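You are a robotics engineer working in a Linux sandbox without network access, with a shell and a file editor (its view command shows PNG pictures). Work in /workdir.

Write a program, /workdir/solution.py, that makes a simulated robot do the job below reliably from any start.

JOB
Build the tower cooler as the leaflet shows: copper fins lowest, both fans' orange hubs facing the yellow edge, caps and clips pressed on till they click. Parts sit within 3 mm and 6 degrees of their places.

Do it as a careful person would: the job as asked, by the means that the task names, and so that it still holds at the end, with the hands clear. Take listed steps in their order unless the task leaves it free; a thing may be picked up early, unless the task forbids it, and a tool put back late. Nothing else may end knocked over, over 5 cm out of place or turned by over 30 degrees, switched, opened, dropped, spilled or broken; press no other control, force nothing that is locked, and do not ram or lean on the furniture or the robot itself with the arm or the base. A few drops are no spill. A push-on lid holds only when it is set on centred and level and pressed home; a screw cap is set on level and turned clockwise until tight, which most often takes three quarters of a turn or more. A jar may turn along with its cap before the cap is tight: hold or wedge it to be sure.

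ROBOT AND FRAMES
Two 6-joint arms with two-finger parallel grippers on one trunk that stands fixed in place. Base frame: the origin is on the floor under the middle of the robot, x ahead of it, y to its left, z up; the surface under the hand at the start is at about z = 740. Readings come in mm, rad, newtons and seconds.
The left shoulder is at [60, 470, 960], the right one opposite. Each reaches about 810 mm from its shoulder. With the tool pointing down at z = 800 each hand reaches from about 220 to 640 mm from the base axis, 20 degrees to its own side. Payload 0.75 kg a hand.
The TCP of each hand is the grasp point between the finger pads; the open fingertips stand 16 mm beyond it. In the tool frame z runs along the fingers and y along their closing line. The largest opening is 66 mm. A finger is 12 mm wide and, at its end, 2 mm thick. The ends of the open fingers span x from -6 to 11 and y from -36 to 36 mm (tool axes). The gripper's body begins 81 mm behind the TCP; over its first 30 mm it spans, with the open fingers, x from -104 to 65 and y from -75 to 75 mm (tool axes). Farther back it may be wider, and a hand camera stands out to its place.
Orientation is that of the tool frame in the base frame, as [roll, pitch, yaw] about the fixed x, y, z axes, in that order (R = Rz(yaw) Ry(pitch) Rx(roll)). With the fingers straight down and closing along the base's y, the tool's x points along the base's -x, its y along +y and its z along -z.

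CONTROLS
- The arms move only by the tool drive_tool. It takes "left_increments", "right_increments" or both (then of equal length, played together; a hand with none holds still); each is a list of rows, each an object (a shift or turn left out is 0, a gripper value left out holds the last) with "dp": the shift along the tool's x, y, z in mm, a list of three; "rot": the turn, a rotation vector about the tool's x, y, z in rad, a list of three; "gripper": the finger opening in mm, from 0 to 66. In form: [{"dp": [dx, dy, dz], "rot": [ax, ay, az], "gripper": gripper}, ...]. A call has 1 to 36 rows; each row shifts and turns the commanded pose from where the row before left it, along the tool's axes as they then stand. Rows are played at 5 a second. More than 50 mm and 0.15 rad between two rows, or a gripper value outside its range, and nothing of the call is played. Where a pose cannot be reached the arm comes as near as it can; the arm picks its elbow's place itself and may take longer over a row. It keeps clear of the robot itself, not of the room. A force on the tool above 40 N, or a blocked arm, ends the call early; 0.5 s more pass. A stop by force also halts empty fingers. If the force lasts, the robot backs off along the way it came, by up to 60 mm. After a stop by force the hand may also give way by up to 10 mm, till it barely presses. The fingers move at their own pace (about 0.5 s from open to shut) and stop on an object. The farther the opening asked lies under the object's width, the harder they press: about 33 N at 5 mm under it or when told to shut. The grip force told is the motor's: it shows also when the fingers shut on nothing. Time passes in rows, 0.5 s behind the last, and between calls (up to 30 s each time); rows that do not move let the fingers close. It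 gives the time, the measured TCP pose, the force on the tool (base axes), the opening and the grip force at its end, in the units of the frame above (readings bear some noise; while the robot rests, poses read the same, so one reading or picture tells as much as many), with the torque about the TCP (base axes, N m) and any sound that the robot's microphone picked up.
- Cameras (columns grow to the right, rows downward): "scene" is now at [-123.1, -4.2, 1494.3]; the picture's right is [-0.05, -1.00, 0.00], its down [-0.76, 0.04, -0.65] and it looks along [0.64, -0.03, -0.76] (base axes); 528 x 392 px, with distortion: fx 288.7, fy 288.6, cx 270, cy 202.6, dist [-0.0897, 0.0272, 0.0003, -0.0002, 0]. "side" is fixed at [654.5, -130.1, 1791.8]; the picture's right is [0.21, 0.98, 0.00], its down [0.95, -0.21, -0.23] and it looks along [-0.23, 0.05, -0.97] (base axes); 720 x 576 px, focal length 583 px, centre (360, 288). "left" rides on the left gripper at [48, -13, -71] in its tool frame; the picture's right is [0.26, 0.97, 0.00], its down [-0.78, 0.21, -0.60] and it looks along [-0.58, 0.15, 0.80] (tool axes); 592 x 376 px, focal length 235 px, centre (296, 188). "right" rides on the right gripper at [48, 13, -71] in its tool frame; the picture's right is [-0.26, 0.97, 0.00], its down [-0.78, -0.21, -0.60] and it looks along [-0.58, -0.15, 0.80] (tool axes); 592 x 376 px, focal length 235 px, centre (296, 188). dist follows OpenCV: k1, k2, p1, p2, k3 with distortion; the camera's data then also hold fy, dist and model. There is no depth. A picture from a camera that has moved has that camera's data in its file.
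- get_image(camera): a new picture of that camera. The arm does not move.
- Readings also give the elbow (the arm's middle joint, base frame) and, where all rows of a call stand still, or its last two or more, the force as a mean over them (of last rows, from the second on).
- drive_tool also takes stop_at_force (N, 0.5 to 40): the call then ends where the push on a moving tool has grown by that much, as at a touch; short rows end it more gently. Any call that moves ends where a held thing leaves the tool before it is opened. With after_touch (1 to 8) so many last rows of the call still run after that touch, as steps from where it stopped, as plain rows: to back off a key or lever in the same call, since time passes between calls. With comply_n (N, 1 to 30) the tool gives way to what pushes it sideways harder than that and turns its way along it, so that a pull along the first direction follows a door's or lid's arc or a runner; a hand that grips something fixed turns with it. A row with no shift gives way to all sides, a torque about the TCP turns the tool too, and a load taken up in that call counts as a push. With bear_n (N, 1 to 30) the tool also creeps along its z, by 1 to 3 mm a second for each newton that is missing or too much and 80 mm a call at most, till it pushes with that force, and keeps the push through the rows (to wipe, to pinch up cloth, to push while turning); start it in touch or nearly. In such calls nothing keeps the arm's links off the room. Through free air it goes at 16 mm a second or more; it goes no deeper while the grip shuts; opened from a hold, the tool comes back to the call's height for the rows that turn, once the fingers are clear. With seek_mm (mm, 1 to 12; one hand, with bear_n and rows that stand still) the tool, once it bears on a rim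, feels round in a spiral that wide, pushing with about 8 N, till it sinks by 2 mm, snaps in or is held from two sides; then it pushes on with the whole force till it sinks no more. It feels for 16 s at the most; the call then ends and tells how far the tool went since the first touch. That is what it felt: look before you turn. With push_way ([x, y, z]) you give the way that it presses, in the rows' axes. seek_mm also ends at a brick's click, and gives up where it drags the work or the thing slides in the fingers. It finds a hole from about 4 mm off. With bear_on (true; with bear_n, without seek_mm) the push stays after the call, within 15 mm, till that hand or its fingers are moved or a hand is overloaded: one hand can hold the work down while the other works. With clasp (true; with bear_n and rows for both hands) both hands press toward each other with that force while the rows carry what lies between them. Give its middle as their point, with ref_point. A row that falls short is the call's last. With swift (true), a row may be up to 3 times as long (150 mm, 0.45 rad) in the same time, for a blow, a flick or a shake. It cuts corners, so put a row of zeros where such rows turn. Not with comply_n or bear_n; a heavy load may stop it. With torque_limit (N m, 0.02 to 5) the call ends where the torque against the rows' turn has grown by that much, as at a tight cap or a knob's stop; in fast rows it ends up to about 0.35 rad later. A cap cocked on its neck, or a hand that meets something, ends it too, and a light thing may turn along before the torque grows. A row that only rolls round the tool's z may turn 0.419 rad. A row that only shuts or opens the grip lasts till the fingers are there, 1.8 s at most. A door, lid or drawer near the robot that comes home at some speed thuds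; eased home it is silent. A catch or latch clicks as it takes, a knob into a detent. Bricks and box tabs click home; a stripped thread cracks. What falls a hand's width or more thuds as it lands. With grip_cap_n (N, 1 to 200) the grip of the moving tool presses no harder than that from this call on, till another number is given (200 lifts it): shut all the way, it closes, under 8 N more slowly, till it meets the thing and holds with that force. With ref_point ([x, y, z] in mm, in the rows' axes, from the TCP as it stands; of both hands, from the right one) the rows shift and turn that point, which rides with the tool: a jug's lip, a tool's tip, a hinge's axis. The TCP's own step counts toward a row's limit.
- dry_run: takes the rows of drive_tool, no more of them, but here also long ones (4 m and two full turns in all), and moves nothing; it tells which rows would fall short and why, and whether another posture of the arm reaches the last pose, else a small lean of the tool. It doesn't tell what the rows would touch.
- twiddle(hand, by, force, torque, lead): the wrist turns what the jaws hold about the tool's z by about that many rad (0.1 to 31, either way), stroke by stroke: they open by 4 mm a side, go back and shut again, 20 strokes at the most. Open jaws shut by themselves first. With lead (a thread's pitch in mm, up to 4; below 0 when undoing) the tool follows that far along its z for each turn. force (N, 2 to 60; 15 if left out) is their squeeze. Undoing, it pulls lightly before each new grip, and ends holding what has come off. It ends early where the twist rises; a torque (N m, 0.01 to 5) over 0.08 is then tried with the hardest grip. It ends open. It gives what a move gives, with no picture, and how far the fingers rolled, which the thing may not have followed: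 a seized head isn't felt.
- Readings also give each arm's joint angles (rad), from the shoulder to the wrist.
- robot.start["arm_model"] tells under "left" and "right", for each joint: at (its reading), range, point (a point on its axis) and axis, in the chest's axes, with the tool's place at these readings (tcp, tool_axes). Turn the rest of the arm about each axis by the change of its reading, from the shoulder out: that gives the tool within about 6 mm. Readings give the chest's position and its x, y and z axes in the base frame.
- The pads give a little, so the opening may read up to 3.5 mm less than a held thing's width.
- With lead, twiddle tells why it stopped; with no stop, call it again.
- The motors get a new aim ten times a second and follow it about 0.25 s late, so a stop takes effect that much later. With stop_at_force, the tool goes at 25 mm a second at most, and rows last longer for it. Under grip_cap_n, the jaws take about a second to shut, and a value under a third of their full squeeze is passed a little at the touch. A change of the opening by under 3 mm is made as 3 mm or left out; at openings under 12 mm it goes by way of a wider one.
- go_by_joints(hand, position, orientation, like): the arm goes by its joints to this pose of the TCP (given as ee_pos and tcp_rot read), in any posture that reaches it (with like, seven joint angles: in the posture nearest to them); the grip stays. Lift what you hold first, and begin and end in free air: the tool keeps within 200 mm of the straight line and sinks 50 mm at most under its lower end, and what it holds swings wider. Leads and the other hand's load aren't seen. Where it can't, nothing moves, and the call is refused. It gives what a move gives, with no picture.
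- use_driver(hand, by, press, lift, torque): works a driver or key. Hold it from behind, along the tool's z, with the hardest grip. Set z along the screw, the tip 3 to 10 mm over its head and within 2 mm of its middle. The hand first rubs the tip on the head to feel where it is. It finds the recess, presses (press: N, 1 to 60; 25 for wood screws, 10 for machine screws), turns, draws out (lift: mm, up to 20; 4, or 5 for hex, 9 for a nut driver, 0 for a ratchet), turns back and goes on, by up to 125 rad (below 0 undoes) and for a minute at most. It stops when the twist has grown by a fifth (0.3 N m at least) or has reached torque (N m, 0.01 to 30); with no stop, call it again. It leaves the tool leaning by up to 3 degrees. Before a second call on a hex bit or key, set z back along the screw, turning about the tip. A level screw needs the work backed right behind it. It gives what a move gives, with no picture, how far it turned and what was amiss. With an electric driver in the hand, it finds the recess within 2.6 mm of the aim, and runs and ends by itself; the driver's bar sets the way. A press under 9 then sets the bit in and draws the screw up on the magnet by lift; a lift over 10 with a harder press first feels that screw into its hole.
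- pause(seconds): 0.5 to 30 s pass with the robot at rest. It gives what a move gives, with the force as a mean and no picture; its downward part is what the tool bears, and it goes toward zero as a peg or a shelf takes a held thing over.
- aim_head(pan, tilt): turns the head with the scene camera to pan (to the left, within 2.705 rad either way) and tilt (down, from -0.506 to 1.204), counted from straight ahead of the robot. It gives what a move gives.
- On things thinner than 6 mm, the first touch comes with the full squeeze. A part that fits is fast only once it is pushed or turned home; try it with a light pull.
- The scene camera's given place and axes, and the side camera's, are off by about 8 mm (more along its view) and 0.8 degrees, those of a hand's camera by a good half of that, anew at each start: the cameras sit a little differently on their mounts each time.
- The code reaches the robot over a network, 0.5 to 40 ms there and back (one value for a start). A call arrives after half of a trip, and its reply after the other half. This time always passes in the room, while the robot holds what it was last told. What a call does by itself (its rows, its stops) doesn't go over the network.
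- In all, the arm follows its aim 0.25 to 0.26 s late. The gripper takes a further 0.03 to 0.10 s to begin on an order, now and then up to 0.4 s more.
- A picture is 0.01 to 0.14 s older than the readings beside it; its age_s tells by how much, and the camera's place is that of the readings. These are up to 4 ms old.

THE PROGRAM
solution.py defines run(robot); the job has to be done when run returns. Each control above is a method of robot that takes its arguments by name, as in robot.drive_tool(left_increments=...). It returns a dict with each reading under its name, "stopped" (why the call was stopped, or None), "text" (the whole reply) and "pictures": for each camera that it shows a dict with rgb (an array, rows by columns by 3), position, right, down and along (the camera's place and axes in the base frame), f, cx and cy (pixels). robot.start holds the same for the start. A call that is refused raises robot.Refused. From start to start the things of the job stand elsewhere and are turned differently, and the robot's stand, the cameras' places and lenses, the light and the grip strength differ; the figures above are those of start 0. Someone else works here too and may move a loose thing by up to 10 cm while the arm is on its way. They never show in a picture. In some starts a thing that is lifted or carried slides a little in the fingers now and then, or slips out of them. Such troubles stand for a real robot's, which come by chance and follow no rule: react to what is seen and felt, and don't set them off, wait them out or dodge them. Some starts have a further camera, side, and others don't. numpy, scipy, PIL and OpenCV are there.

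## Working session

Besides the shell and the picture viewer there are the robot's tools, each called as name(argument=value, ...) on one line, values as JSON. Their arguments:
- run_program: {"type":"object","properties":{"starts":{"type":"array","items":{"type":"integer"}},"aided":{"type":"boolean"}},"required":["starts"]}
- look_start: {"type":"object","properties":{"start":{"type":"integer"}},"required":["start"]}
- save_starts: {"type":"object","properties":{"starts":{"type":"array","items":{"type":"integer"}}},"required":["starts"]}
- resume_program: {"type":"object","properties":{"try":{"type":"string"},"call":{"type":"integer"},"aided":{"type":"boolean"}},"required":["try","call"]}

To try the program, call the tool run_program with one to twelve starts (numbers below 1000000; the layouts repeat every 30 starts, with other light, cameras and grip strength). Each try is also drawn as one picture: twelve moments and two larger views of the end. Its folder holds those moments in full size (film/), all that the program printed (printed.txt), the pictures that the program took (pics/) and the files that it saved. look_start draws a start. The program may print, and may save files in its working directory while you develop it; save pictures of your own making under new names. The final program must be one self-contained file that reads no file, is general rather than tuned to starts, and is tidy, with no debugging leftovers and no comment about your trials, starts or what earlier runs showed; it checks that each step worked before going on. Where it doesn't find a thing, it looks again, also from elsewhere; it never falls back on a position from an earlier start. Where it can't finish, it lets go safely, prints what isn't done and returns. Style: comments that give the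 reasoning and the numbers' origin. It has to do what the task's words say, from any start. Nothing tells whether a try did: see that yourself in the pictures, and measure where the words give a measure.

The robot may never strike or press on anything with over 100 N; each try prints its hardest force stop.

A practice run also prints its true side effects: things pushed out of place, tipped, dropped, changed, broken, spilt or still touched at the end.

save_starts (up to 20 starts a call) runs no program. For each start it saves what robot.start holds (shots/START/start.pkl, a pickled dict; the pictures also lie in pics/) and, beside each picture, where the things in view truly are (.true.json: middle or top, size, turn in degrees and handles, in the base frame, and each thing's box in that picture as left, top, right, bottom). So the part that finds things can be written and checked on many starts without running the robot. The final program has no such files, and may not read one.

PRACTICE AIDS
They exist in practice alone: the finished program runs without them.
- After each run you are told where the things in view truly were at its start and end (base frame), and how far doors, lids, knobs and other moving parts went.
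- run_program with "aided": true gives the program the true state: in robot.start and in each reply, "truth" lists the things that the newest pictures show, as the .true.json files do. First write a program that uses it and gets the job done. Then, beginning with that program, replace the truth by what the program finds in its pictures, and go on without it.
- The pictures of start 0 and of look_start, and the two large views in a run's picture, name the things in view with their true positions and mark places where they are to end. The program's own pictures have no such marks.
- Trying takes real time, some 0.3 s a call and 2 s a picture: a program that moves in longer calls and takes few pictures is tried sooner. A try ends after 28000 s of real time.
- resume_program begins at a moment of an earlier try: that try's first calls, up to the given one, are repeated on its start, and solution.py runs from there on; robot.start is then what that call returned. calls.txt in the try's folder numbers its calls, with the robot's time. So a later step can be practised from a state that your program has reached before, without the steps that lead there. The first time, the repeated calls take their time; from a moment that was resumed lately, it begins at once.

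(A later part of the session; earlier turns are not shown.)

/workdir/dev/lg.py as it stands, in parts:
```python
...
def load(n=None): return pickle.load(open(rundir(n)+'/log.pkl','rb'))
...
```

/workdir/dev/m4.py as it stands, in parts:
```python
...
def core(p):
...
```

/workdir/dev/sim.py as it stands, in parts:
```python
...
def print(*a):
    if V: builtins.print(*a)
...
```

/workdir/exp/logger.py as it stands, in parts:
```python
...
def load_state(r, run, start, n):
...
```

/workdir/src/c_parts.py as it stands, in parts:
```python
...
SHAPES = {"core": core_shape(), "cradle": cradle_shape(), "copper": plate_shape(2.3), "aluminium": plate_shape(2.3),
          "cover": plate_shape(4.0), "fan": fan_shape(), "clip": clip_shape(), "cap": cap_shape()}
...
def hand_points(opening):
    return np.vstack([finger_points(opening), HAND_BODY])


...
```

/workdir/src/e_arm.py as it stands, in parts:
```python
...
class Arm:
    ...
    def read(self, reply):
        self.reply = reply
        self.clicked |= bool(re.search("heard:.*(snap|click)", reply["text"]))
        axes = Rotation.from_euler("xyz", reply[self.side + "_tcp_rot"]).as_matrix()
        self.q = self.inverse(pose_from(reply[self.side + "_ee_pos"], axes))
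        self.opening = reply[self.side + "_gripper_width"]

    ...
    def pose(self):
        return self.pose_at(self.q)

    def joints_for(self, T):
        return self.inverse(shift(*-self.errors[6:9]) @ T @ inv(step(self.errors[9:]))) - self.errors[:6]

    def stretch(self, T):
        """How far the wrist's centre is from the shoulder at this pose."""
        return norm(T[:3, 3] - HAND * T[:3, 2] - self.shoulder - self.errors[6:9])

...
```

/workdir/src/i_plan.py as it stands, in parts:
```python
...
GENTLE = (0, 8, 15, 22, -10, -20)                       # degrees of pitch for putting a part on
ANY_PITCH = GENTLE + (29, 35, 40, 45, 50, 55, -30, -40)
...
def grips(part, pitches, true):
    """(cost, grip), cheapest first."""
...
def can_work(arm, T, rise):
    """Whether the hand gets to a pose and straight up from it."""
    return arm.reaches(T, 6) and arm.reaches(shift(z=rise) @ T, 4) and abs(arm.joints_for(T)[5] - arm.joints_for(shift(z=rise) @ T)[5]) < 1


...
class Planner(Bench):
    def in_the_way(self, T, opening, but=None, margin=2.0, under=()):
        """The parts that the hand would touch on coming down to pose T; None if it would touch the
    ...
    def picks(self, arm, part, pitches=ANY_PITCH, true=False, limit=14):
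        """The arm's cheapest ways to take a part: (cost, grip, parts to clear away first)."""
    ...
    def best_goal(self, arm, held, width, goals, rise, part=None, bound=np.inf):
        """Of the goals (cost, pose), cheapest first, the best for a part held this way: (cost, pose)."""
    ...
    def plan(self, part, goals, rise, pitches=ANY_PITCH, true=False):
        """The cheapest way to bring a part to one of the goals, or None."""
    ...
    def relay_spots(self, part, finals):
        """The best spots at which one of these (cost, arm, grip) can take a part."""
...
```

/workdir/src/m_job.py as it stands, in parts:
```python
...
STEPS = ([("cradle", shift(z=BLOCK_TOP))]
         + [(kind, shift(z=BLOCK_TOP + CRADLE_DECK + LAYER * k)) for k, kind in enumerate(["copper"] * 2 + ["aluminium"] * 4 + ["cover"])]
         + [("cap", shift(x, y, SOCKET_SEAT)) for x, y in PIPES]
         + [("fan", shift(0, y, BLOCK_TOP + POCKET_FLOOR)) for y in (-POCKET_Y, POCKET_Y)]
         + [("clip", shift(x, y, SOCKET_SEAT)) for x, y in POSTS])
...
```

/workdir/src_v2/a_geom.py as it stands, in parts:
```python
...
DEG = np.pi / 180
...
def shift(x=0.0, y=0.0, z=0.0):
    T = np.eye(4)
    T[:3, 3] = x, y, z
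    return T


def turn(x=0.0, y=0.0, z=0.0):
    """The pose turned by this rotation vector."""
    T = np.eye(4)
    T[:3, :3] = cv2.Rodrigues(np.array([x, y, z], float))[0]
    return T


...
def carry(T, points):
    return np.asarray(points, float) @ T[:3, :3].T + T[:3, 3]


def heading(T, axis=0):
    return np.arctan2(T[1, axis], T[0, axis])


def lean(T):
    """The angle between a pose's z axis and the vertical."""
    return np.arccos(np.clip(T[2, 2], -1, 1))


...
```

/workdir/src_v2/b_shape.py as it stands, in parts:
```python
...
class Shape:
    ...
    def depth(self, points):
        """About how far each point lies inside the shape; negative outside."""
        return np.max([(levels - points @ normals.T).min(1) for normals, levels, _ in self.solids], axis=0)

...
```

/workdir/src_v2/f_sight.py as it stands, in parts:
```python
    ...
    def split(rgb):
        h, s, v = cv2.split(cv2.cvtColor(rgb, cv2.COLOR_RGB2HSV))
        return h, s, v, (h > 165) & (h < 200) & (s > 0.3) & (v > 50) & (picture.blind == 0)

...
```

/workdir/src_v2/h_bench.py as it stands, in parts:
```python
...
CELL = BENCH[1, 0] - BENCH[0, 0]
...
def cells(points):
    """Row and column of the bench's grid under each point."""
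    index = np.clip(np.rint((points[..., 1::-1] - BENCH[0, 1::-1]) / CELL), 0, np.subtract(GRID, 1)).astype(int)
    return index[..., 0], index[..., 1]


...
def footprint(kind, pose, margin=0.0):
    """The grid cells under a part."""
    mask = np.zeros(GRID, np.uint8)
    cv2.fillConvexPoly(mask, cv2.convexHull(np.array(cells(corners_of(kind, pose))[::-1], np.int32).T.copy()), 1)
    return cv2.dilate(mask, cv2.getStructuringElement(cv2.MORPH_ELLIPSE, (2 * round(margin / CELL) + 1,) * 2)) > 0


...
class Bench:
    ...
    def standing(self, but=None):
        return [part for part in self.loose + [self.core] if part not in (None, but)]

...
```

View /workdir/runs/025_start2/film.png

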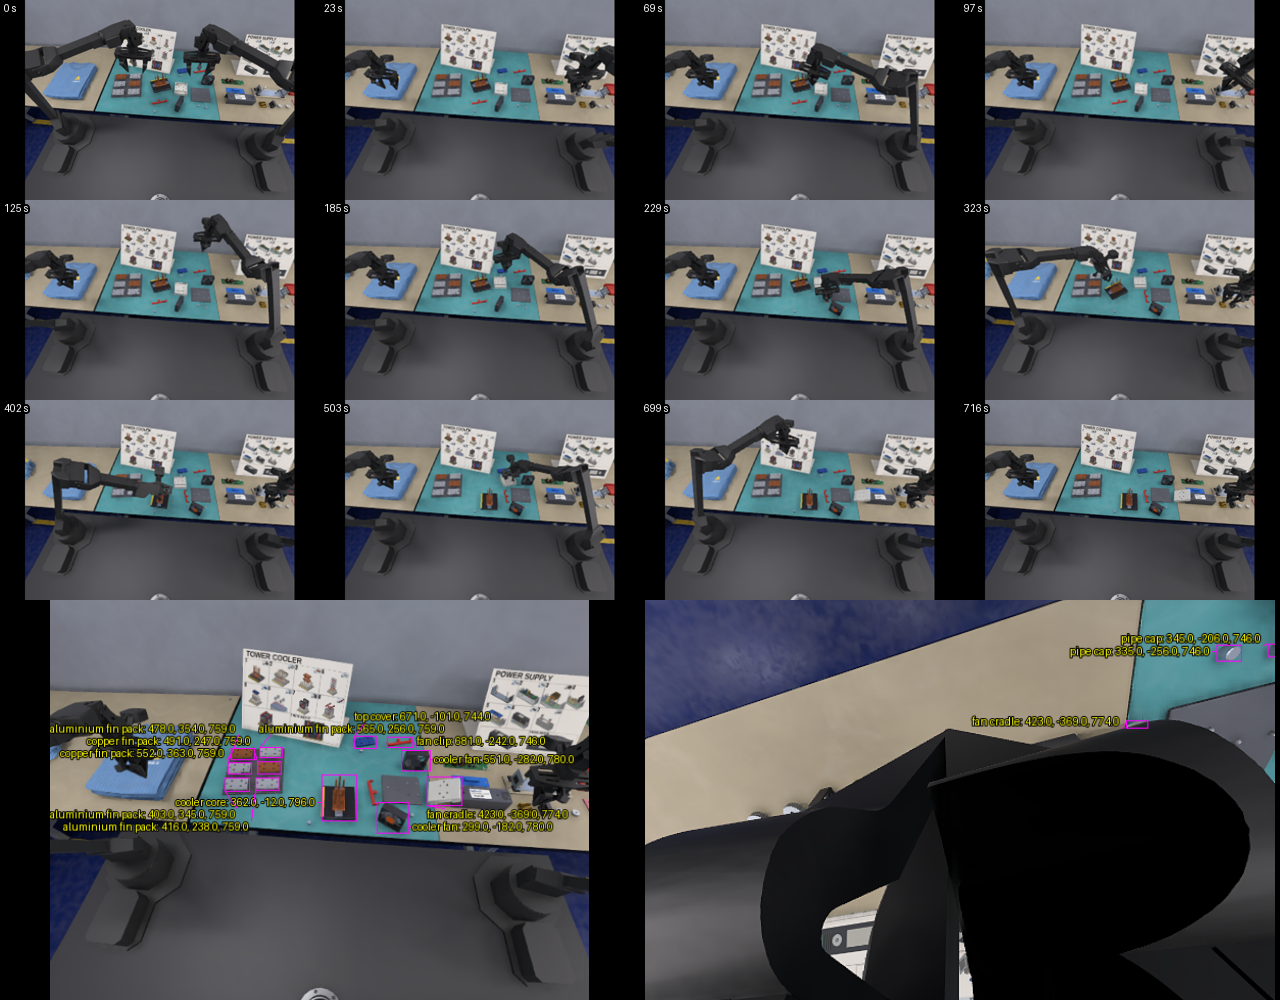

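```bash
cd /workdir && cat > dev/around.py <<'EOF'
import sys,glob
run,st,a,b=map(int,sys.argv[1:5]); w=int(sys.argv[5]) if len(sys.argv)>5 else 150
for l in open(glob.glob('/workdir/runs/%03d_start%d/debug.txt'%(run,st))[0]):
    try: n=int(l[:4])
    except: print(l[:w].rstrip()); continue
    if a<=n<=b and 'survey ' not in l: print(' '.join(l.split())[:w])
EOF
python dev/around.py 25 1 305 345 | head -24; echo; python dev/around.py 25 1 535 585 | head -26; echo;  python dev/around.py 25 6 55 95 | head -20; echo; python dev/around.py 25 6 278 310 | head -14
```

```text
307 measure aluminium 0.93 208 [-0.73 -2.75 0.07 0.08 -0.05 0.46] [1. 1.]
309 measure aluminium 0.98 197 [-0.05 -0.33 -0.83 0.03 -0.02 0.03] [0.88 0.92]
313 pick aluminium left pitch 0 skew 0 miss [-0.53 0.25 -0.78] width 42.9 44.1 33.4
315 load aluminium 0.93 176 [0.25 0.03 0.7 0.2 0.15 0.05]
316 Once more, as the left arm stopped in row 19 (left hand): the held thing left the tool.
324 examine aluminium [297.46 17.49 741.64] 0 3 1.05
327 measure aluminium 0.93 208 [-1.3 0.85 -0.56 -0.35 0.26 0.06] [0.96 1. ]
329 measure aluminium 0.96 207 [ 0.02 0.1 -0.1 0. 0.04 -0.01] [0.79 0.92]
333 pick aluminium right pitch 0 skew 0 miss [-0.88 0.65 -0.38] width 42.9 44.1 32.7
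335 load aluminium 0.9 174 [-0.28 0.08 0.16 0.46 0.1 -0.3 ]
335 vantage 1.02 [ 25. -75. -0.05]
337 load aluminium 0.85 174 [-0.01 -0.05 0. -0.07 0.09 -0.03]
337 measure core 0.77 197 [ 0.08 -0.71 -0.17 -0.1 0.06 -0.01] [0.17 0.14 0.42]
344 hover h 2 miss [ 0.45 -0.25 -0.22]
345 sinks to 25.2: 26.9 [ 0.35 -0.78 -0.18 -0.05 0.05] False

537 measure fan 0.94 186 [-0.03 -0.32 0.08 0.2 0.25 0.2 ] [0.82 0.72]
539 measure fan 0.98 128 [ 0.22 -0.28 -0.01 -0.14 -0.24 0.02] [1. 0.67]
543 pick fan right pitch 0 skew 0 miss [-0.49 0.39 0.53] width 24.1 25 32.7
544 Once more, as the right arm stopped in row 7 (right hand): the held thing left the tool.
552 examine fan [ 339.3 -441.21 739.77] 0 2 0.65
556 examine fan [ 339.3 -441.32 739.97] 0 3 0.84
560 examine fan [ 339.3 -441.32 739.97] 0 3 0.84
564 examine fan [ 356.05 -385.81 745.29] 5 2 0.43
568 examine fan [ 356.05 -385.77 745.25] 5 3 0.65
572 examine fan [ 356.05 -385.77 745.25] 5 3 0.65
578 examine fan [ 338.77 -441.37 739.29] 1 2 0.59
582 examine fan [ 339.01 -441.51 739.25] 0 3 0.78
584 measure fan 0.96 186 [ 0.09 0.12 0.55 -0.01 -0.13 -0.02] [0.86 0.72]

55 put miss [-1.15 -0.38 0.01]
58 heights [0.81, 0.81, 0.56] 0
58 measure cap 0.81 78 [ 0.04 0.26 0.03 0.01 -0.25 -0.01]
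60 heights [0.78, 0.78, 0.62] 0
60 measure cap 0.78 77 [-1.17 -0.72 -0.03 -0.12 0.13 -0.01]
62 heights [0.89, 0.89, 0.49] 0
62 measure cap 0.89 76 [ 0.2 0.17 -0.03 -0.18 -0.08 -0. ]
66 pick cap right pitch 8 skew 0 miss [ 0.02 -1. 0.19] width 11.0 12 33.1
68 load cap 0.9 22 [ 1.58 -0.07 0.75 0.04 0.45 -0.02]
69 Once more, as the right arm stopped in row 16 (right hand): the held thing left the tool.
77 examine cap [ 327.8 -108.72 741.31] 0 3 0.75
77 route 642 -> 46 [('r', array([420., -7.])), ('l', array([366., 65.])), ('r', array([331., 4.]))]
79 measure core 0.86 756 [-1.07 1.28 0.08 -0.55 0.45 -0.1 ] [1. 1. 0.58]
81 measure core 0.86 698 [-0.03 0.09 -0.42 -0.03 0.08 -0.1 ] [1. 1. 0.42]
85 pick core right pitch 15 skew 0 miss [ 0.11 0.18 -0.34] width 39.8 39 33.1
89 hauled -28 [-17. -22. 0.] lift 11 width 39.9
92 measure core 0.86 710 [ 2.13 -1.87 0.2 -0.03 -0.03 -2.34] [1. 1. 0.67]
95 measure core 0.88 567 [-1.13 -0.01 0.79 0.75 -0.29 -0.28] [0.67 0.86 0.75]

279 measure aluminium 0.98 207 [-0.42 0.11 -0.08 0.03 -0.06 0.01] [1. 0.94]
283 pick aluminium left pitch 0 skew 0 miss [-0.31 -0.91 0.45] width 42.8 44.1 33.4
285 load aluminium 0.94 188 [-0.33 0.01 0.28 0.09 -0.12 -0.2 ]
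285 vantage 0.95 [ 0. -75. 0.]
286 heard: thud
286 Once more, as the left arm stopped in row 11 (left hand): the held thing left the tool.
293 examine aluminium [463.85 206.32 754.73] 5 3 1.01
295 measure aluminium 0.97 208 [-1.47 -0.27 -0.83 1.11 2.77 -0.51] [1. 1.]
297 measure aluminium 0.97 197 [-0.72 0.1 -0.01 0.37 0.02 -0.06] [0.75 0.89]
301 pick aluminium left pitch 0 skew 0 miss [-0.03 0.66 -0.06] width 42.9 44.1 32.6
303 load aluminium 0.94 189 [ 0.16 0.01 0.35 -0.04 0.26 1.13]
303 vantage 0.96 [ 0. -75. 0.]
305 load aluminium 0.88 189 [ 0.01 0.02 0.01 -0.03 0.04 -0.02]
305 measure core 0.83 240 [-0.09 -0.1 0.14 -0.04 0.07 -0.09] [0.08 0.21 0.92]
```

```bash
cd /workdir && cat src/i_plan.py | cut -c1-240
```

```text
# ======================================================================================
# Planning: which hand takes a part, and how.  An upright tool is best.  Swinging the tips
# outward (pitch) gains up to 150 mm of reach; a grip askew turns the part as the fingers shut.
# ======================================================================================
WIDEST = 66.0
TIP_HALF_WIDTH = 5.0
GENTLE = (0, 8, 15, 22, -10, -20)                       # degrees of pitch for putting a part on
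ANY_PITCH = GENTLE + (29, 35, 40, 45, 50, 55, -30, -40)
STEEP = (45, 40, -40)                                   # the most that keeps the hand's body off the mat
Way = collections.namedtuple("Way", "cost part arm grip goal blockers")


class Hold:
    """A place to pinch a part: a frame with the fingertips at its origin, the closing line along
    y and the hand along z.  Only a `true` hold is good enough for putting the part on."""

    def __init__(self, frame, width, cost=0.0, skews=(0,), true=False, spare=14.0, beyond=0.0, circular=False):
        self.frame, self.width, self.cost, self.skews, self.true = frame, width, cost, skews, true
        self.spare = spare          # how much wider the fingers open
        self.beyond = beyond        # how far pitched tips pass the place
        self.circular = circular    # whether every skew is as good as none


OVER_BAR = Hold(shift(z=17.5) @ turn(z=90 * DEG), 10, true=True)      # a clip from above


def holds(part):
    askew, lying = (0, 12, -12, 24, -24, 34, -34), turn(y=-90 * DEG)
    if part.kind == "core":     # low down, or a pull would tip it: the copper block, a tab, a pair of rods or one rod
        found = [Hold(shift(x, 0, z), 39, abs(x) / 3, spare=16) for x, z in ((0, 23), (12, 22), (-12, 22), (22, 21), (-22, 21), (30, 21), (-30, 21))]
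        found += [Hold(shift(x, 0, 17.5), 23.6, 20, spare=16) for x in (-53, 53)]
        found += [Hold(shift(0, y, 36) @ turn(z=90 * DEG), 40, 20, spare=10, beyond=5) for y in (-12, 12)]
        return found + [Hold(shift(x, y, 34) @ turn(z=np.arctan2(y, x) + a * DEG), 6, 25, spare=9, beyond=5)
                        for x, y in PIPES + POSTS for a in (-70, -50, -25, 0, 25, 50, 70)]
    if part.kind == "fan":
        return [Hold(shift(x, 0, 72), 25, abs(x), askew + (46, -46), x == 0, 20) for x in (0, 15, -15, 28, -28)]
    if part.kind == "cap":
        return [{0: Hold(shift(z=4), 12, 0, range(-90, 90, 15), True, circular=True),
                 90: Hold(shift(4.8, 0, 6) @ lying, 12, beyond=1.5),
                 180: Hold(shift(z=8.3) @ turn(y=np.pi), 12, 0, range(0, 360, 20), circular=True)}[tilt_of(part.pose)]]
    if part.kind == "clip":
        if tilt_of(part.pose) == 0:
            return [OVER_BAR]
        across = lying @ turn(z=90 * DEG)       # the bar beside the socket, the bar with the socket, or the socket
        return ([Hold(shift(3, y, 19.35) @ across, 9.3, 5 + abs(abs(y) - 33), askew + (46, -46), True) for y in (-33, 33, -27, 27, -39, 39)]
                + [Hold(shift(3, 0, 12) @ across, 24, 0, askew[:3]), Hold(shift(3, 0, 6) @ lying, 12, 25, askew[:5])])
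    floor = POCKET_FLOOR if part.kind == "cradle" else 0.0
    found = [Hold(shift(x, 0, floor + 2), 44.1, abs(x), askew, abs(x) < 20) for x in (0, 12, -12, 27, -27)]
    if part.kind == "cradle":   # or one of its walls
        found += [Hold(shift(0, y, floor + 3), 3, 45, askew + (46, -46)) for y in (-49.5, 49.5)]
        found += [Hold(shift(x, y, floor + 3) @ turn(z=90 * DEG), 3.6, 55, askew[:3]) for x in (-42.3, 42.3) for y in (-35, 35)]
    return found


class Grip:
    """A hold with a turn of the hand.  `tool` is the hand's pose in the part's frame as the
    fingers shut, and `held` the part's pose in the tool frame afterwards."""

    def __init__(self, hold, flip, pitch=0.0, skew=0.0):
        self.hold, self.pitch, self.skew = hold, pitch, 0.0 if hold.circular else skew
        frame = hold.frame @ shift(hold.beyond * np.sign(pitch) * np.cos(flip), 0, TIP_HALF_WIDTH * abs(np.sin(pitch)))
        self.tool = frame @ pointing_down(flip + skew, pitch) @ shift(*-TIP)
        self.held = inv(frame @ pointing_down(flip, pitch) @ shift(*-TIP))
        self.opening = min(WIDEST, hold.width / np.cos(self.skew) + 2 * TIP_HALF_WIDTH * abs(np.tan(self.skew)) + hold.spare)


def grips(part, pitches, true):
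    """(cost, grip), cheapest first."""
    options = [(hold.cost + abs(pitch) * (1 + (pitch < 0) / 4) + 1.5 * abs(skew) * (not hold.circular), hold, flip, pitch, skew)
               for hold in holds(part) if hold.true or not true
               for skew in hold.skews if hold.circular or not true or abs(skew) <= 12
               for flip in (0, np.pi) for pitch in pitches]
    options.sort(key=lambda option: option[0])
    return ((cost, Grip(hold, flip, pitch * DEG, skew * DEG)) for cost, hold, flip, pitch, skew in options)


def posture_cost(arm, T):
    """A stretched arm or a wrist near its stops leaves little room for corrections."""
    q = arm.joints_for(T)
    return max(0.0, arm.stretch(T) - REACH + 25) / 3 + 2 * abs(q[5]) + 10 * max(0.0, abs(q[5]) - 2.3) + 3 * abs(q[3])


def can_work(arm, T, rise):
    """Whether the hand gets to a pose and straight up from it."""
    return arm.reaches(T, 6) and arm.reaches(shift(z=rise) @ T, 4) and abs(arm.joints_for(T)[5] - arm.joints_for(shift(z=rise) @ T)[5]) < 1


def on_mat(kind, tilt):
    """How a part rests on the mat, upright or with this tilt."""
    if kind == "cap":
        return cap_at((0, 0, TABLE + 6), tilt)
    return shift(z=TABLE + 7.7) @ turn(y=96 * DEG) if kind == "clip" and tilt else shift(z=TABLE)


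def ground_points(kind, pose):
    """Points about 12 mm apart under a part that lies square to the axes."""
    corners = corners_of(kind, pose)
    return lattice(*(np.linspace(a, b, int((b - a) / 12) + 2) for a, b in zip(corners.min(0)[:2], corners.max(0)[:2])), 0)


def lies_on(upper, lower):
    """Whether lifting one part would disturb another.  Between two that only touch, a small
    or a higher one counts as the upper."""
    def rank(part):
        return part.kind in ("cap", "clip"), middle(part)[2]

    if "core" in (upper.kind, lower.kind) or norm(upper.pose[:3, 3] - lower.pose[:3, 3]) > 130 or rank(upper) <= rank(lower):
        return False
    points = carry(upper.pose, SHAPES[upper.kind].edges[:, :3])
    return any(SHAPES[lower.kind].depth(carry(inv(lower.pose), points - rise * UP)).max() > 0 for rise in (4, 10, 20))


class Planner(Bench):
    def in_the_way(self, T, opening, but=None, margin=2.0, under=()):
        """The parts that the hand would touch on coming down to pose T; None if it would touch the
        bench, or if its body would come low over things that are not known."""
        points, body = carry(T, hand_points(opening)), carry(T, HAND_BODY)
        unknown = ~self.mat[cells(body[body[:, 2] < TABLE + 26])]
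        if points[:, 2].min() < TABLE - 1.5 or body[:, 2].min() < TABLE + 9 or unknown.sum() > 0.1 * len(unknown):
            return None
        touched = []
        for part in self.standing(but):
            near = points[(norm(points[:, :2] - part.pose[:2, 3], axis=1) < 95) & (points[:, 2] < CRUISE)]
            near = np.vstack([near + rise * UP for rise in (0, 5, 12)])
            if len(near) and self.shape_of(part).depth(carry(inv(part.pose), near)).max() > (1.0 if part in under else -margin):
                touched.append(part)
        return touched

    def lying_on(self, part):
        return [p for p in self.loose if p is not part and lies_on(p, part)]

    def picks(self, arm, part, pitches=ANY_PITCH, true=False, limit=14):
        """The arm's cheapest ways to take a part: (cost, grip, parts to clear away first)."""
        found, shape = [], self.shape_of(part)
        if norm(part.pose[:2, 3] - arm.shoulder[:2]) > REACH + HAND:
            return found
        under = [p for p in self.loose if p is not part and lies_on(part, p)] + [self.core] * int(part.pose[2, 3] > TABLE + 20)
        for cost, grip in grips(part, pitches, true):
            T = part.pose @ grip.tool
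            if (not can_work(arm, T, 25) or shape.depth(carry(grip.tool, hand_points(grip.opening))).max() > -1.0
                    or (part is self.core and not clears_rods(grip.tool, grip.opening))):
                continue
            blockers = self.in_the_way(T, grip.opening, part, under=under)
            if blockers is not None and not set(blockers) & {self.core, *under}:
                failures = sum(norm(offset(tool, grip.tool) * (1, 1, 1, 20, 20, 20)) < 8 for tool in part.failed)
                found.append((cost + posture_cost(arm, T) + 80 * len(blockers) + 25 * failures, grip, blockers))
                if sum(not blockers for _, _, blockers in found) >= limit:
                    break
        return sorted(found, key=lambda pick: pick[0])

    def best_goal(self, arm, held, width, goals, rise, part=None, bound=np.inf):
        """Of the goals (cost, pose), cheapest first, the best for a part held this way: (cost, pose)."""
        best, tool = (bound, None), inv(held)
        for cost, goal in goals:
            T = goal @ tool
            if cost >= best[0]:
                break
            if T[2, 2] < -0.55 and can_work(arm, T, rise) and cost + posture_cost(arm, T) < best[0]:
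                if self.in_the_way(T, width + 6, part, 0.3) == []:
                    best = cost + posture_cost(arm, T), goal
        return best

    def plan(self, part, goals, rise, pitches=ANY_PITCH, true=False):
        """The cheapest way to bring a part to one of the goals, or None."""
        best, way = np.inf, None
        for arm in self.arms:
            for cost, grip, blockers in self.picks(arm, part, pitches, true, 40 if true else 14):
                more, goal = self.best_goal(arm, grip.held, grip.hold.width, goals, rise, part, best - cost)
                if goal is not None:
                    best, way = cost + more, Way(cost + more, part, arm, grip, goal, blockers)
        return way

    # ---- room on the mat
    def room(self, but=(), reserved=NOWHERE):
        """For each cell, the distance to the nearest thing, if the parts in `but` were gone."""
        bare = self.mat.copy()
        for part in but:
            bare |= footprint(part.kind, part.pose, 12 if part.kind in ("fan", "core") else 8)
        for part in self.standing():
            if part not in but:
                bare &= ~footprint(part.kind, part.pose, 12 if part.kind in ("fan", "core") else 0)
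        return CELL * cv2.distanceTransform((bare & ~reserved).astype(np.uint8), cv2.DIST_L2, 5)

    def spots(self, part, rest, reserved=NOWHERE):
        """All (cost, pose) at which a part can rest on bare mat; it is better with room around it, and near by."""
        outline, room, found = ground_points(part.kind, rest), self.room(reserved=reserved), []
        places = lattice(np.arange(270, 620, 10), np.arange(-450, 300, 10), 0)
        for yaw in np.arange(0, 360, 20) * DEG:
            spare, pose = room[cells(places[:, None] + carry(turn(z=yaw), outline))].min(1), turn(z=yaw) @ rest
            costs = 2 * np.maximum(22 - spare, 0) + norm(places[:, :2] - part.pose[:2, 3], axis=1) / 50
            found += [(cost, shift(*place) @ pose) for cost, place in zip(costs[spare >= 8], places[spare >= 8])]
        return found

    def handy_spots(self, part, rest, reserved=NOWHERE, arm=None):
        """The best of those spots that an upright hand (the right one, if none is named) reaches easily."""
        shoulder = (arm or self.arms[1]).shoulder[:2]
        spots = [(cost + max(norm(pose[:2, 3] - shoulder) - 500, 0) / 3, pose) for cost, pose in self.spots(part, rest, reserved)]
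        return sorted(spots, key=lambda spot: spot[0])[:900]

    def relay_spots(self, part, finals):
        """The best spots at which one of these (cost, arm, grip) can take a part."""
        spots = self.spots(part, on_mat(part.kind, tilt_of(part.pose)))
        poses = np.array([pose for _, pose in spots]).reshape(-1, 4, 4)
        first = self.nearest_arm(part.pose[:3, 3])
        base = np.maximum(norm(poses[:, :2, 3] - first.shoulder[:2], axis=1) - 540, 0) / 3 + [cost for cost, _ in spots]
        options, goals = [], {}
        for cost, arm, grip in finals:
            stretch = norm((poses @ grip.tool @ (0, 0, -HAND, 1))[:, :3] - arm.shoulder, axis=1)
            options += [(cost + base[k] + max(stretch[k] - REACH + 40, 0) / 2, k, arm, grip) for k in np.flatnonzero(stretch < REACH - 15)]
        for cost, k, arm, grip in sorted(options, key=lambda option: option[0])[:3000]:
            T = poses[k] @ grip.tool
            if len(goals) < 300 and k not in goals and arm.reaches(T, 20) and self.in_the_way(T, grip.opening, part, 5) == []:
                goals[k] = cost + posture_cost(arm, T), poses[k]
        return sorted(goals.values(), key=lambda goal: goal[0])
```

```bash
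cd /workdir && cat > dev/off.py <<'EOF'
"""offline helpers: from off import *"""
import sys,os,glob,time,pickle,traceback,builtins
os.chdir('/tmp')
for f in sorted(glob.glob('/workdir/src/[a-y]_*.py'))+['/workdir/exp/logger.py']: exec(compile(open(f).read(),f,'exec'))
print=builtins.print
def states(run,st): return sorted(int(f.split('_')[-1][:-4]) for f in glob.glob('/workdir/runs/%03d_start%d/state_*.pkl'%(run,st)))
def matpic(b,name='/workdir/v/mat.png',extra=()):
    im=np.dstack([b.mat*90,b.mat*130,b.mat*60]).astype(np.uint8)
    for p in b.standing(): im[footprint(p.kind,p.pose)]=(255,255,255) if p.kind!='core' else (0,140,255)
    for pts in extra: im[cells(pts)]=(0,0,255)
    im=im.transpose(1,0,2)[::-1,::-1]
    cv2.imwrite(name,cv2.resize(im,None,fx=CELL*0.9,fy=CELL*0.9,interpolation=cv2.INTER_NEAREST))
EOF
cat > /tmp/t1.py <<'EOF'
import sys; sys.path.insert(0,'/workdir/dev')
from off import *
for st,kind in ((6,'cap'),(7,'clip')):
    b=load_state(None,25,st,states(25,st)[-1]); arm=b.arms[1]
    print(st,[(p.kind,p.pose[:3,3].round(),round(lean(p.pose)/DEG),round(heading(p.pose,1)/DEG)) for p in b.loose])
    for p in b.loose:
        if p.kind!=kind: continue
        c=collections.Counter()
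        for cost,g in grips(p,ANY_PITCH,False):
            T=p.pose@g.tool
            if not can_work(arm,T,25): c['reach']+=1; continue
            if SHAPES[kind].depth(carry(g.tool,hand_points(g.opening))).max()>-1: c['self']+=1; continue
            r=b.in_the_way(T,g.opening,p)
            c[(round(g.pitch/DEG),'None' if r is None else ','.join(q.kind for q in r))]+=1
        print(p.pose[:3,3].round(),dict(c))
        print([(round(c),round(g.pitch/DEG),round(g.skew/DEG),[q.kind for q in bl]) for c,g,bl in b.picks(arm,p)][:14])
    matpic(b,'/workdir/v/mat%d.png'%st)
EOF
python /tmp/t1.py 2>&1 | cut -c1-600; python -c "
import cv2,numpy as np
cv2.imwrite('/workdir/v/mat.png',np.vstack([cv2.imread('/workdir/v/mat6.png'),cv2.imread('/workdir/v/mat7.png')]))"
```

```text
6 [('fan', array([ 553., -199.,  740.]), 0, -11), ('fan', array([ 650., -185.,  740.]), 0, -146), ('clip', array([ 567., -383.,  747.]), 92, 50), ('clip', array([ 344., -365.,  746.]), 93, 160), ('cap', array([632., -99., 740.]), 0, 89), ('cap', array([ 697., -264.,  740.]), 0, 89)]
[632. -99. 740.] {'reach': 319, (35, 'fan'): 1, (35, 'fan,fan'): 2, (40, 'fan'): 1, (40, 'fan,fan'): 3, (45, 'fan'): 1, (45, 'None'): 2, (50, 'fan'): 1, (-40, 'fan'): 1, (-40, 'None'): 2, (50, 'None'): 1, (55, 'None'): 2}
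[(118, 35, 0, ['fan']), (124, 40, 0, ['fan']), (130, 45, 0, ['fan']), (137, -40, 0, ['fan']), (137, 50, 0, ['fan']), (196, 35, 0, ['fan', 'fan']), (196, 35, 0, ['fan', 'fan']), (201, 40, 0, ['fan', 'fan']), (202, 40, 0, ['fan', 'fan']), (204, 40, 0, ['fan', 'fan'])]
[ 697. -264.  740.] {'reach': 307, (29, 'fan'): 1, (29, ''): 2, (35, 'fan'): 1, (35, ''): 3, (-30, 'fan,fan'): 1, (-30, ''): 2, (40, 'fan'): 2, (40, ''): 3, (45, 'fan'): 2, (45, ''): 1, (50, 'fan'): 2, (-40, 'None'): 3, (-40, ''): 1, (50, ''): 1, (55, 'None'): 4}
[(30, 29, 0, []), (30, 29, 0, []), (36, 35, 0, []), (37, 35, 0, []), (38, 35, 0, []), (41, 40, 0, []), (43, 40, 0, []), (44, -30, 0, []), (44, 40, 0, []), (48, -30, 0, []), (51, 45, 0, []), (57, 50, 0, []), (58, -40, 0, []), (111, 29, 0, ['fan'])]
7 [('clip', array([658., -88., 748.]), 100, -61)]
[658. -88. 748.] {'reach': 1734, 'self': 2}
[]
```

View /workdir/v/mat.png

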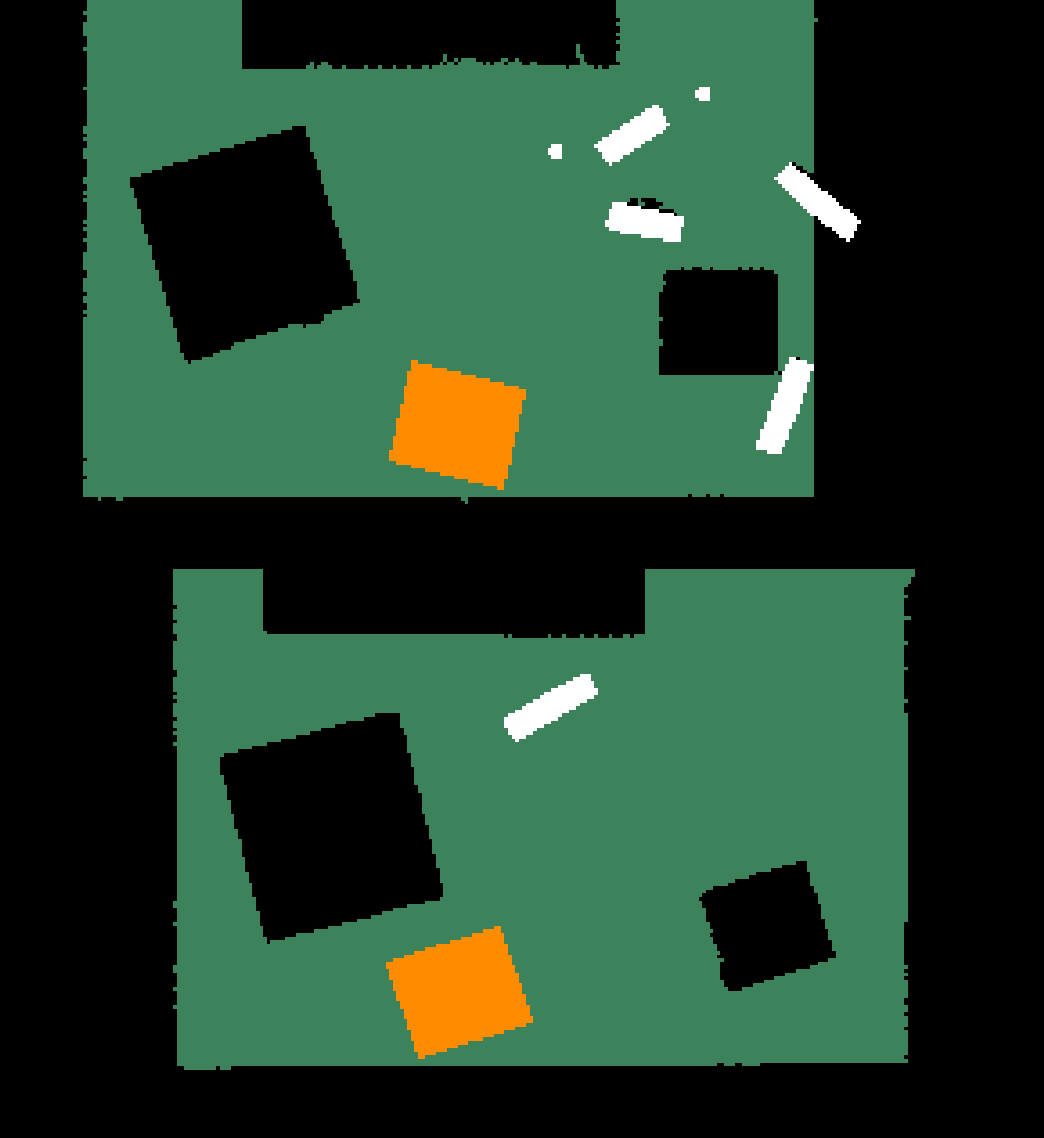

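```bash
cd /workdir && cat > /tmp/t1.py <<'EOF'
import sys; sys.path.insert(0,'/workdir/dev')
from off import *
b=load_state(None,25,7,states(25,7)[-1]); arm=b.arms[1]; p=b.loose[0]
print(p.pose.round(2), arm.errors.round(3))
for cost,g in grips(p,ANY_PITCH,False):
    if g.hold.width==12 and g.pitch>0.6 and abs(g.skew)<.3:
        T=p.pose@g.tool
        if arm.stretch(T)<640: print(round(g.pitch/DEG),round(g.skew/DEG),round(arm.stretch(T)),round(arm.stretch(shift(z=25)@T)),arm.joints_for(T).round(2),can_work(arm,T,25),round(SHAPES['clip'].depth(carry(g.tool,hand_points(g.opening))).max(),1))
b=load_state(None,25,6,states(25,6)[-1]); arm=b.arms[1]
seat=STEPS[10][1]; goals=[(0,b.core.pose@seat@turn(z=a*DEG)) for a in range(0,360,15)]; rise=30
for p in [p for p in b.loose if p.kind=='cap']:
    finals=[(cost + b.best_goal(arm, grip.held, grip.hold.width, goals, rise)[0], arm, grip) for cost, grip in grips(p, GENTLE, True) if not grip.skew for arm in b.arms]
    finals = sorted((final for final in finals if final[0] < np.inf), key=lambda final: final[0])[:12]
    print([(round(c),a.side[0],round(heading(g.tool)/DEG)) for c,a,g in finals])
    G=b.relay_spots(p,finals); print(len(G),collections.Counter(round(heading(g)/DEG) for c,g in G))
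    w=b.plan(p,G,25); print(w and (w.cost,w.goal[:3,3]))
EOF
python /tmp/t1.py 2>&1 | cut -c1-400
```

```text
[[  0.16   0.48  -0.86 657.58]
 [  0.09  -0.88  -0.47 -87.92]
 [ -0.98  -0.01  -0.18 748.03]
 [  0.     0.     0.     1.  ]] [ 0.01  0.    0.   -0.01 -0.03 -0.01 -3.15 -1.38  0.92 -0.42  0.57 -0.21 -0.    0.01 -0.  ]
35 0 560 558 [ 0.57  1.09  0.99 -0.2   0.3   0.28] False 1.0
40 0 549 546 [ 0.58  1.07  1.08 -0.54  0.15  0.62] False 1.7
45 0 539 536 [ 0.58  1.07  1.15 -2.15  0.12  2.22] False 2.4
50 0 532 528 [ 0.58  1.08  1.2  -2.74  0.24  2.82] True 3.2
35 12 561 559 [ 0.53  1.1   0.98  0.36  0.32 -0.46] False 3.1
35 -12 565 563 [ 0.62  1.11  0.94 -0.59  0.4   0.85] False 3.1
55 0 527 522 [ 0.58  1.09  1.23 -2.88  0.37  2.96] False 3.6
40 12 550 547 [ 0.52  1.08  1.07  0.79  0.19 -0.89] False 3.6
40 -12 554 552 [ 0.63  1.09  1.03 -0.98  0.31  1.24] False 3.6
45 12 541 537 [ 0.52  1.07  1.14  1.86  0.16 -1.97] False 4.1
45 -12 546 542 [ 0.64  1.09  1.1  -1.52  0.3   1.78] False 4.1
50 12 534 529 [ 0.52  1.08  1.18  2.49  0.26 -2.59] True 4.6
50 -12 539 535 [ 0.64  1.1   1.14 -1.97  0.35  2.24] False 4.6
55 12 528 523 [ 0.51  1.1   1.22  2.69  0.38 -2.8 ] False 4.5
55 -12 535 530 [ 0.65  1.12  1.18 -2.24  0.44  2.5 ] False 4.5
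[(0, 'l', 90), (0, 'l', 105), (0, 'l', 120), (0, 'l', 135), (0, 'l', 150), (0, 'l', 165), (0, 'l', 180), (0, 'l', -165), (0, 'l', -150), (0, 'l', -135), (0, 'l', -120), (0, 'l', -105)]
153 Counter({20: 10, 40: 10, 80: 10, -20: 10, -40: 10, 0: 9, -100: 9, 140: 9, 60: 8, 100: 8, 120: 8, -160: 8, -140: 8, 180: 8, -80: 7, -60: 7, 160: 7, -120: 7})
None
[(0, 'l', 90), (0, 'l', 105), (0, 'l', 120), (0, 'l', 135), (0, 'l', 150), (0, 'l', 165), (0, 'l', 180), (0, 'l', -165), (0, 'l', -150), (0, 'l', -135), (0, 'l', -120), (0, 'l', -105)]
153 Counter({20: 10, 40: 10, 80: 10, -20: 10, -40: 10, 0: 9, -100: 9, 140: 9, 60: 8, 100: 8, 120: 8, -160: 8, -140: 8, 180: 8, -80: 7, -60: 7, 160: 7, -120: 7})
(np.float64(79.95195953501664), array([280., 140., 740.]))
```

```bash
cd /workdir && python dev/around.py 25 3 505 625 130 | grep -v "hover\|vantage" | head -70
```

```text
508 pick fan right pitch 8 skew 0 miss [-0.66 -0.12 -0.31] width 24.1 25 32.9
510 load fan 0.97 161 [-0.01 0.36 0.69 0.29 0.18 0.21]
512 load fan 0.94 161 [-0.08 -0.02 -0.01 0. 0.06 -0.02]
512 measure core 0.82 122 [-0.88 0.19 0.68 -0.08 0.02 0.07] [0. 0.14 0.83]
518 sinks to 55.7: 55.6 [-8.1 0.13 -0.19 0.16 0.05] True
524 stir 22.2 -> 22.6 [0.01 0.86] [2.3, 2.8, 3.9] True
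525 stir 22.6 -> 22.5 [0.33 0.76] [2.0, 3.4, 5.8] True
528 load fan 0.95 160 [-0.49 0.29 0.14 0.21 0.34 -0.2 ]
528 measure core 0.81 125 [ 0.22 0.06 -0.17 0.02 -0.06 0.06] [0. 0.14 0.83]
534 sinks to 55.7: 54.6 [-8.2 0.52 -0.22 -0.03 -0.17] True
540 stir 22.4 -> 23.0 [-0.23 0.33] [1.1, 1.7, 4.0] True
541 stir 23.0 -> 22.7 [-0.02 0.42] [1.0, 2.0, 6.4] True
544 load fan 0.94 156 [-0.75 0.11 0.11 0.08 0.47 -0.07]
544 measure core 0.81 117 [ 0.34 -0.5 -0.32 -0.06 0.02 -0.09] [0. 0.14 0.83]
552 sinks to 55.7: 55.0 [-8.58 -1.34 0.17 0.22 -0.02] True
558 stir 22.7 -> 22.9 [-0.23 1.8 ] [3.3, 4.1, 6.2] True
559 stir 22.9 -> 23.1 [-0.34 1.21] [0.8, 2.6, 3.6] True
562 load fan 0.95 151 [-0.46 0.01 0.15 0.03 0.34 -0.07]
562 measure core 0.82 114 [-0.13 0.41 0.45 0.03 0.03 -0.04] [0. 0.14 0.83]
569 sinks to 55.7: 55.6 [-8.67 -0.52 0.06 0.35 -0.03] True
575 stir 11.7 -> 9.9 [-0.75 -1.77] [1.6, 2.0, 3.7] True
576 stir 9.9 -> 9.5 [ 0.38 -0.8 ] [1.3, 3.5, 5.8] True
577 stir 9.5 -> 8.7 [ 0.05 -0.39] [2.0, 3.5, 5.0] True
578 Once more, as the fan does not go into its pocket.
581 load fan 0.63 135 [-1.67 -0.12 -1.23 -0.15 0.16 -0.18]
581 LOAD fan 0.92 122 [-5.32 -0.12 0.34 -0.11 4.08 -0.22]
583 put miss [ 0.3 0.7 -0.32]
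586 measure fan 0.97 132 [-0.24 0.06 -0.55 -0.03 0.12 0.03] [0.95 0.61]
588 measure fan 0.88 186 [-0.3 0.11 0.41 0.04 0.01 -0.02] [0.82 0.72]
590 measure fan 0.79 179 [ 0.23 0.13 0.17 -0. 0.02 0.01] [1. 0.64]
594 pick fan right pitch 8 skew 0 miss [-0.03 -0.63 0.34] width 24.1 25 32.7
596 load fan 0.83 158 [ 0.65 0.47 0.24 0.38 -0.08 0.22]
598 load fan 0.94 158 [-0.01 0.01 -0.01 0.01 0.06 -0.01]
598 measure core 0.81 126 [-0.32 -0.29 -0.32 0.02 0.03 -0.04] [0. 0.14 0.83]
606 sinks to 55.7: 57.6 [-7.49 -0.74 -0.12 0.01 0.04] True
612 stir 22.6 -> 22.8 [-0.69 0.23] [2.0, 3.5, 4.5] True
613 stir 22.8 -> 19.8 [-1.42 -1.94] [2.2, 1.4, -0.6] True
614 stir 19.8 -> 12.7 [-2.07 -3.32] [1.8, 1.8, -0.5] True
615 stir 12.7 -> 11.1 [-0.7 -1.37] [3.5, 4.3, 4.6] True
616 stir 11.1 -> 10.6 [-0.47 -1.17] [0.8, 2.3, 4.5] True
619 load fan 0.69 160 [ 0.04 0.19 -0.7 0.15 -0.51 -0.33]
619 LOAD fan 0.95 159 [-2.08 0.16 0.12 0.12 1.57 -0.35]
619 measure core 0.79 127 [ 0.04 -0.13 -0.19 -0.06 -0.03 -0.01] [0. 0.14 0.83]
```

```bash
cd /workdir && python - <<'EOF'
import pickle
d=pickle.load(open('shots/0/start.pkl','rb'))
for j in d['arm_model']['right']['joints'] if 'joints' in d['arm_model']['right'] else d['arm_model']['right']: print(j if isinstance(j,str) else (j['range'],j['at']))
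EOF
python dev/around.py 25 7 645 740 130 | grep -v "hover\|vantage" | head -60
```

```text
at
range
point
axis
slides
tcp
tool_axes
645 stir 6.0 -> 5.5 [1.85 0.77] [-0.8, 2.5, 3.9] False
648 load clip 0.8 110 [ 0.06 -0.72 0.22 -0.06 -0.2 0.35]
648 measure core 0.75 257 [ 0.01 -0.13 0.02 -0.04 -0.06 0.12] [0. 0.71 0.75]
656 sinks to 5.0: 6.6 [-1.26 -0.5 0.18 -0.08 0.09] False
657 stir 6.6 -> 6.4 [1.39 0.32] [-1.2, 2.8, 4.3] False
658 stir 6.4 -> 6.3 [0.79 0.01] [-1.3, 2.0, 4.0] False
661 load clip 0.78 114 [-0.04 -0.42 0.17 -0.17 0.03 0.11]
661 measure core 0.75 263 [ 0.05 -0.13 -0.22 0. 0.03 0.01] [0. 0.86 0.75]
669 sinks to 5.0: 7.1 [ 0.07 -0.95 0.11 0.15 -0.08] False
670 stir 7.1 -> 6.7 [-0.21 0.63] [-1.4, 2.7, 2.2] False
671 stir 6.7 -> 6.7 [0.85 0.21] [-0.2, 1.8, 6.1] False
674 load clip 0.77 119 [ 0. -0.04 -0. -0.02 0.03 -0.02]
674 measure core 0.75 238 [-0.61 -0. -0.27 0.03 0.08 0.06] [0. 0.86 0.75]
680 sinks to 5.0: 6.8 [ 0.16 0.79 -0.19 -0.03 0.06] False
681 stir 6.8 -> 6.7 [-0.53 0.92] [-0.4, 2.9, 4.2] False
682 stir 6.7 -> 6.7 [-0.61 0.83] [0.5, 1.3, 10.9] False
685 load clip 0.81 111 [ 0.06 -0.04 -0. -0.11 -0.13 0.07]
685 measure core 0.74 238 [ 0.34 -0.12 0.45 0.01 -0.08 -0.15] [0. 0.86 0.75]
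693 sinks to 5.0: 6.3 [-0.89 0.21 0.11 -0.17 0.07] False
694 stir 6.3 -> 6.4 [0.46 0.99] [-2.1, 3.3, 4.2] False
695 stir 6.4 -> 6.5 [0.46 0.99] [0.2, 2.8, 3.6] False
698 load clip 0.8 113 [ 0. -0.1 -0.01 -0.1 -0.02 -0.02]
698 measure core 0.77 266 [-0.05 0.2 -0.36 0.02 0.02 0.08] [0. 0.86 0.75]
705 sinks to 5.0: 6.8 [-0.25 -0.36 0.12 -0.13 0.17] False
706 stir 6.8 -> 6.8 [0.2 0.17] [-0.6, 4.5, 3.9] False
707 stir 6.8 -> 6.8 [-0.09 0.27] [-0.5, 0.5, 7.0] False
708 Once more, as the clip does not go onto its rod.
711 load clip 0.82 121 [ 0.21 -1. -0.76 -0.7 -0.38 -0.05]
713 put miss [ 2.08 -0.2 -1.03]
716 measure clip 0.95 197 [-0.04 5.02 -0.35 0.42 -1.35 -0.61] [1. 0.11]
718 measure clip 0.86 262 [-0.27 -2.39 -3.14 -2.29 0.27 -0.04] [1. 0.11]
720 measure clip 0.87 209 [ 0.55 1.01 2.95 4.3 -1.26 0.19] [1. 0.11]
724 pick clip left pitch 0 skew 0 miss [ 1. -0.08 0.77] width 9.0 10 28.4
726 load clip 0.81 110 [ 0.39 -2.05 -1.58 -1.28 -1.12 0.23]
728 load clip 0.84 114 [ 0.08 -0.5 -0.51 0.28 -0.08 -0.06]
728 measure core 0.78 586 [ 0.15 0.23 0.89 -0.23 -0.09 0.08] [0. 0.93 0.58]
733 sinks to 5.0: 7.1 [-0.72 -1. 0.22 -0.26 0.07] False
734 stir 7.1 -> 5.3 [0.97 1.34] [0.1, 3.0, 0.8] False
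735 stir 5.3 -> -0.0 [1.76 0.96] [1.4, -0.4, -1.6] False
736 push 6 [ 1.85 0.87 -1.06] [1.4, -1.5, 6.7] 9.0 False
737 heard: snap
737 push 9 [ 2.46 0.78 -2.4 ] [3.2, -1.3, 11.3] 9.0 True
739 STEP 15 clip
739 Once more, as no way to bring the clip within reach.
740 Once more, as no way to bring the clip within reach.
740 Once more, as no way to bring the clip within reach.
740 Once more, as no way to bring the clip within reach.
740 Once more, as no way to bring the clip within reach.
740 Once more, as no way to bring the clip within reach.
740 Once more, as no way to bring the clip within reach.
740 Once more, as no way to bring the clip within reach.
740 Once more, as no way to bring the clip within reach.
740 Once more, as no way to bring the clip within reach.
740 Once more, as no way to bring the clip within reach.
740 Once more, as no way to bring the clip within reach.
740 FAIL the clip could not be put on
```

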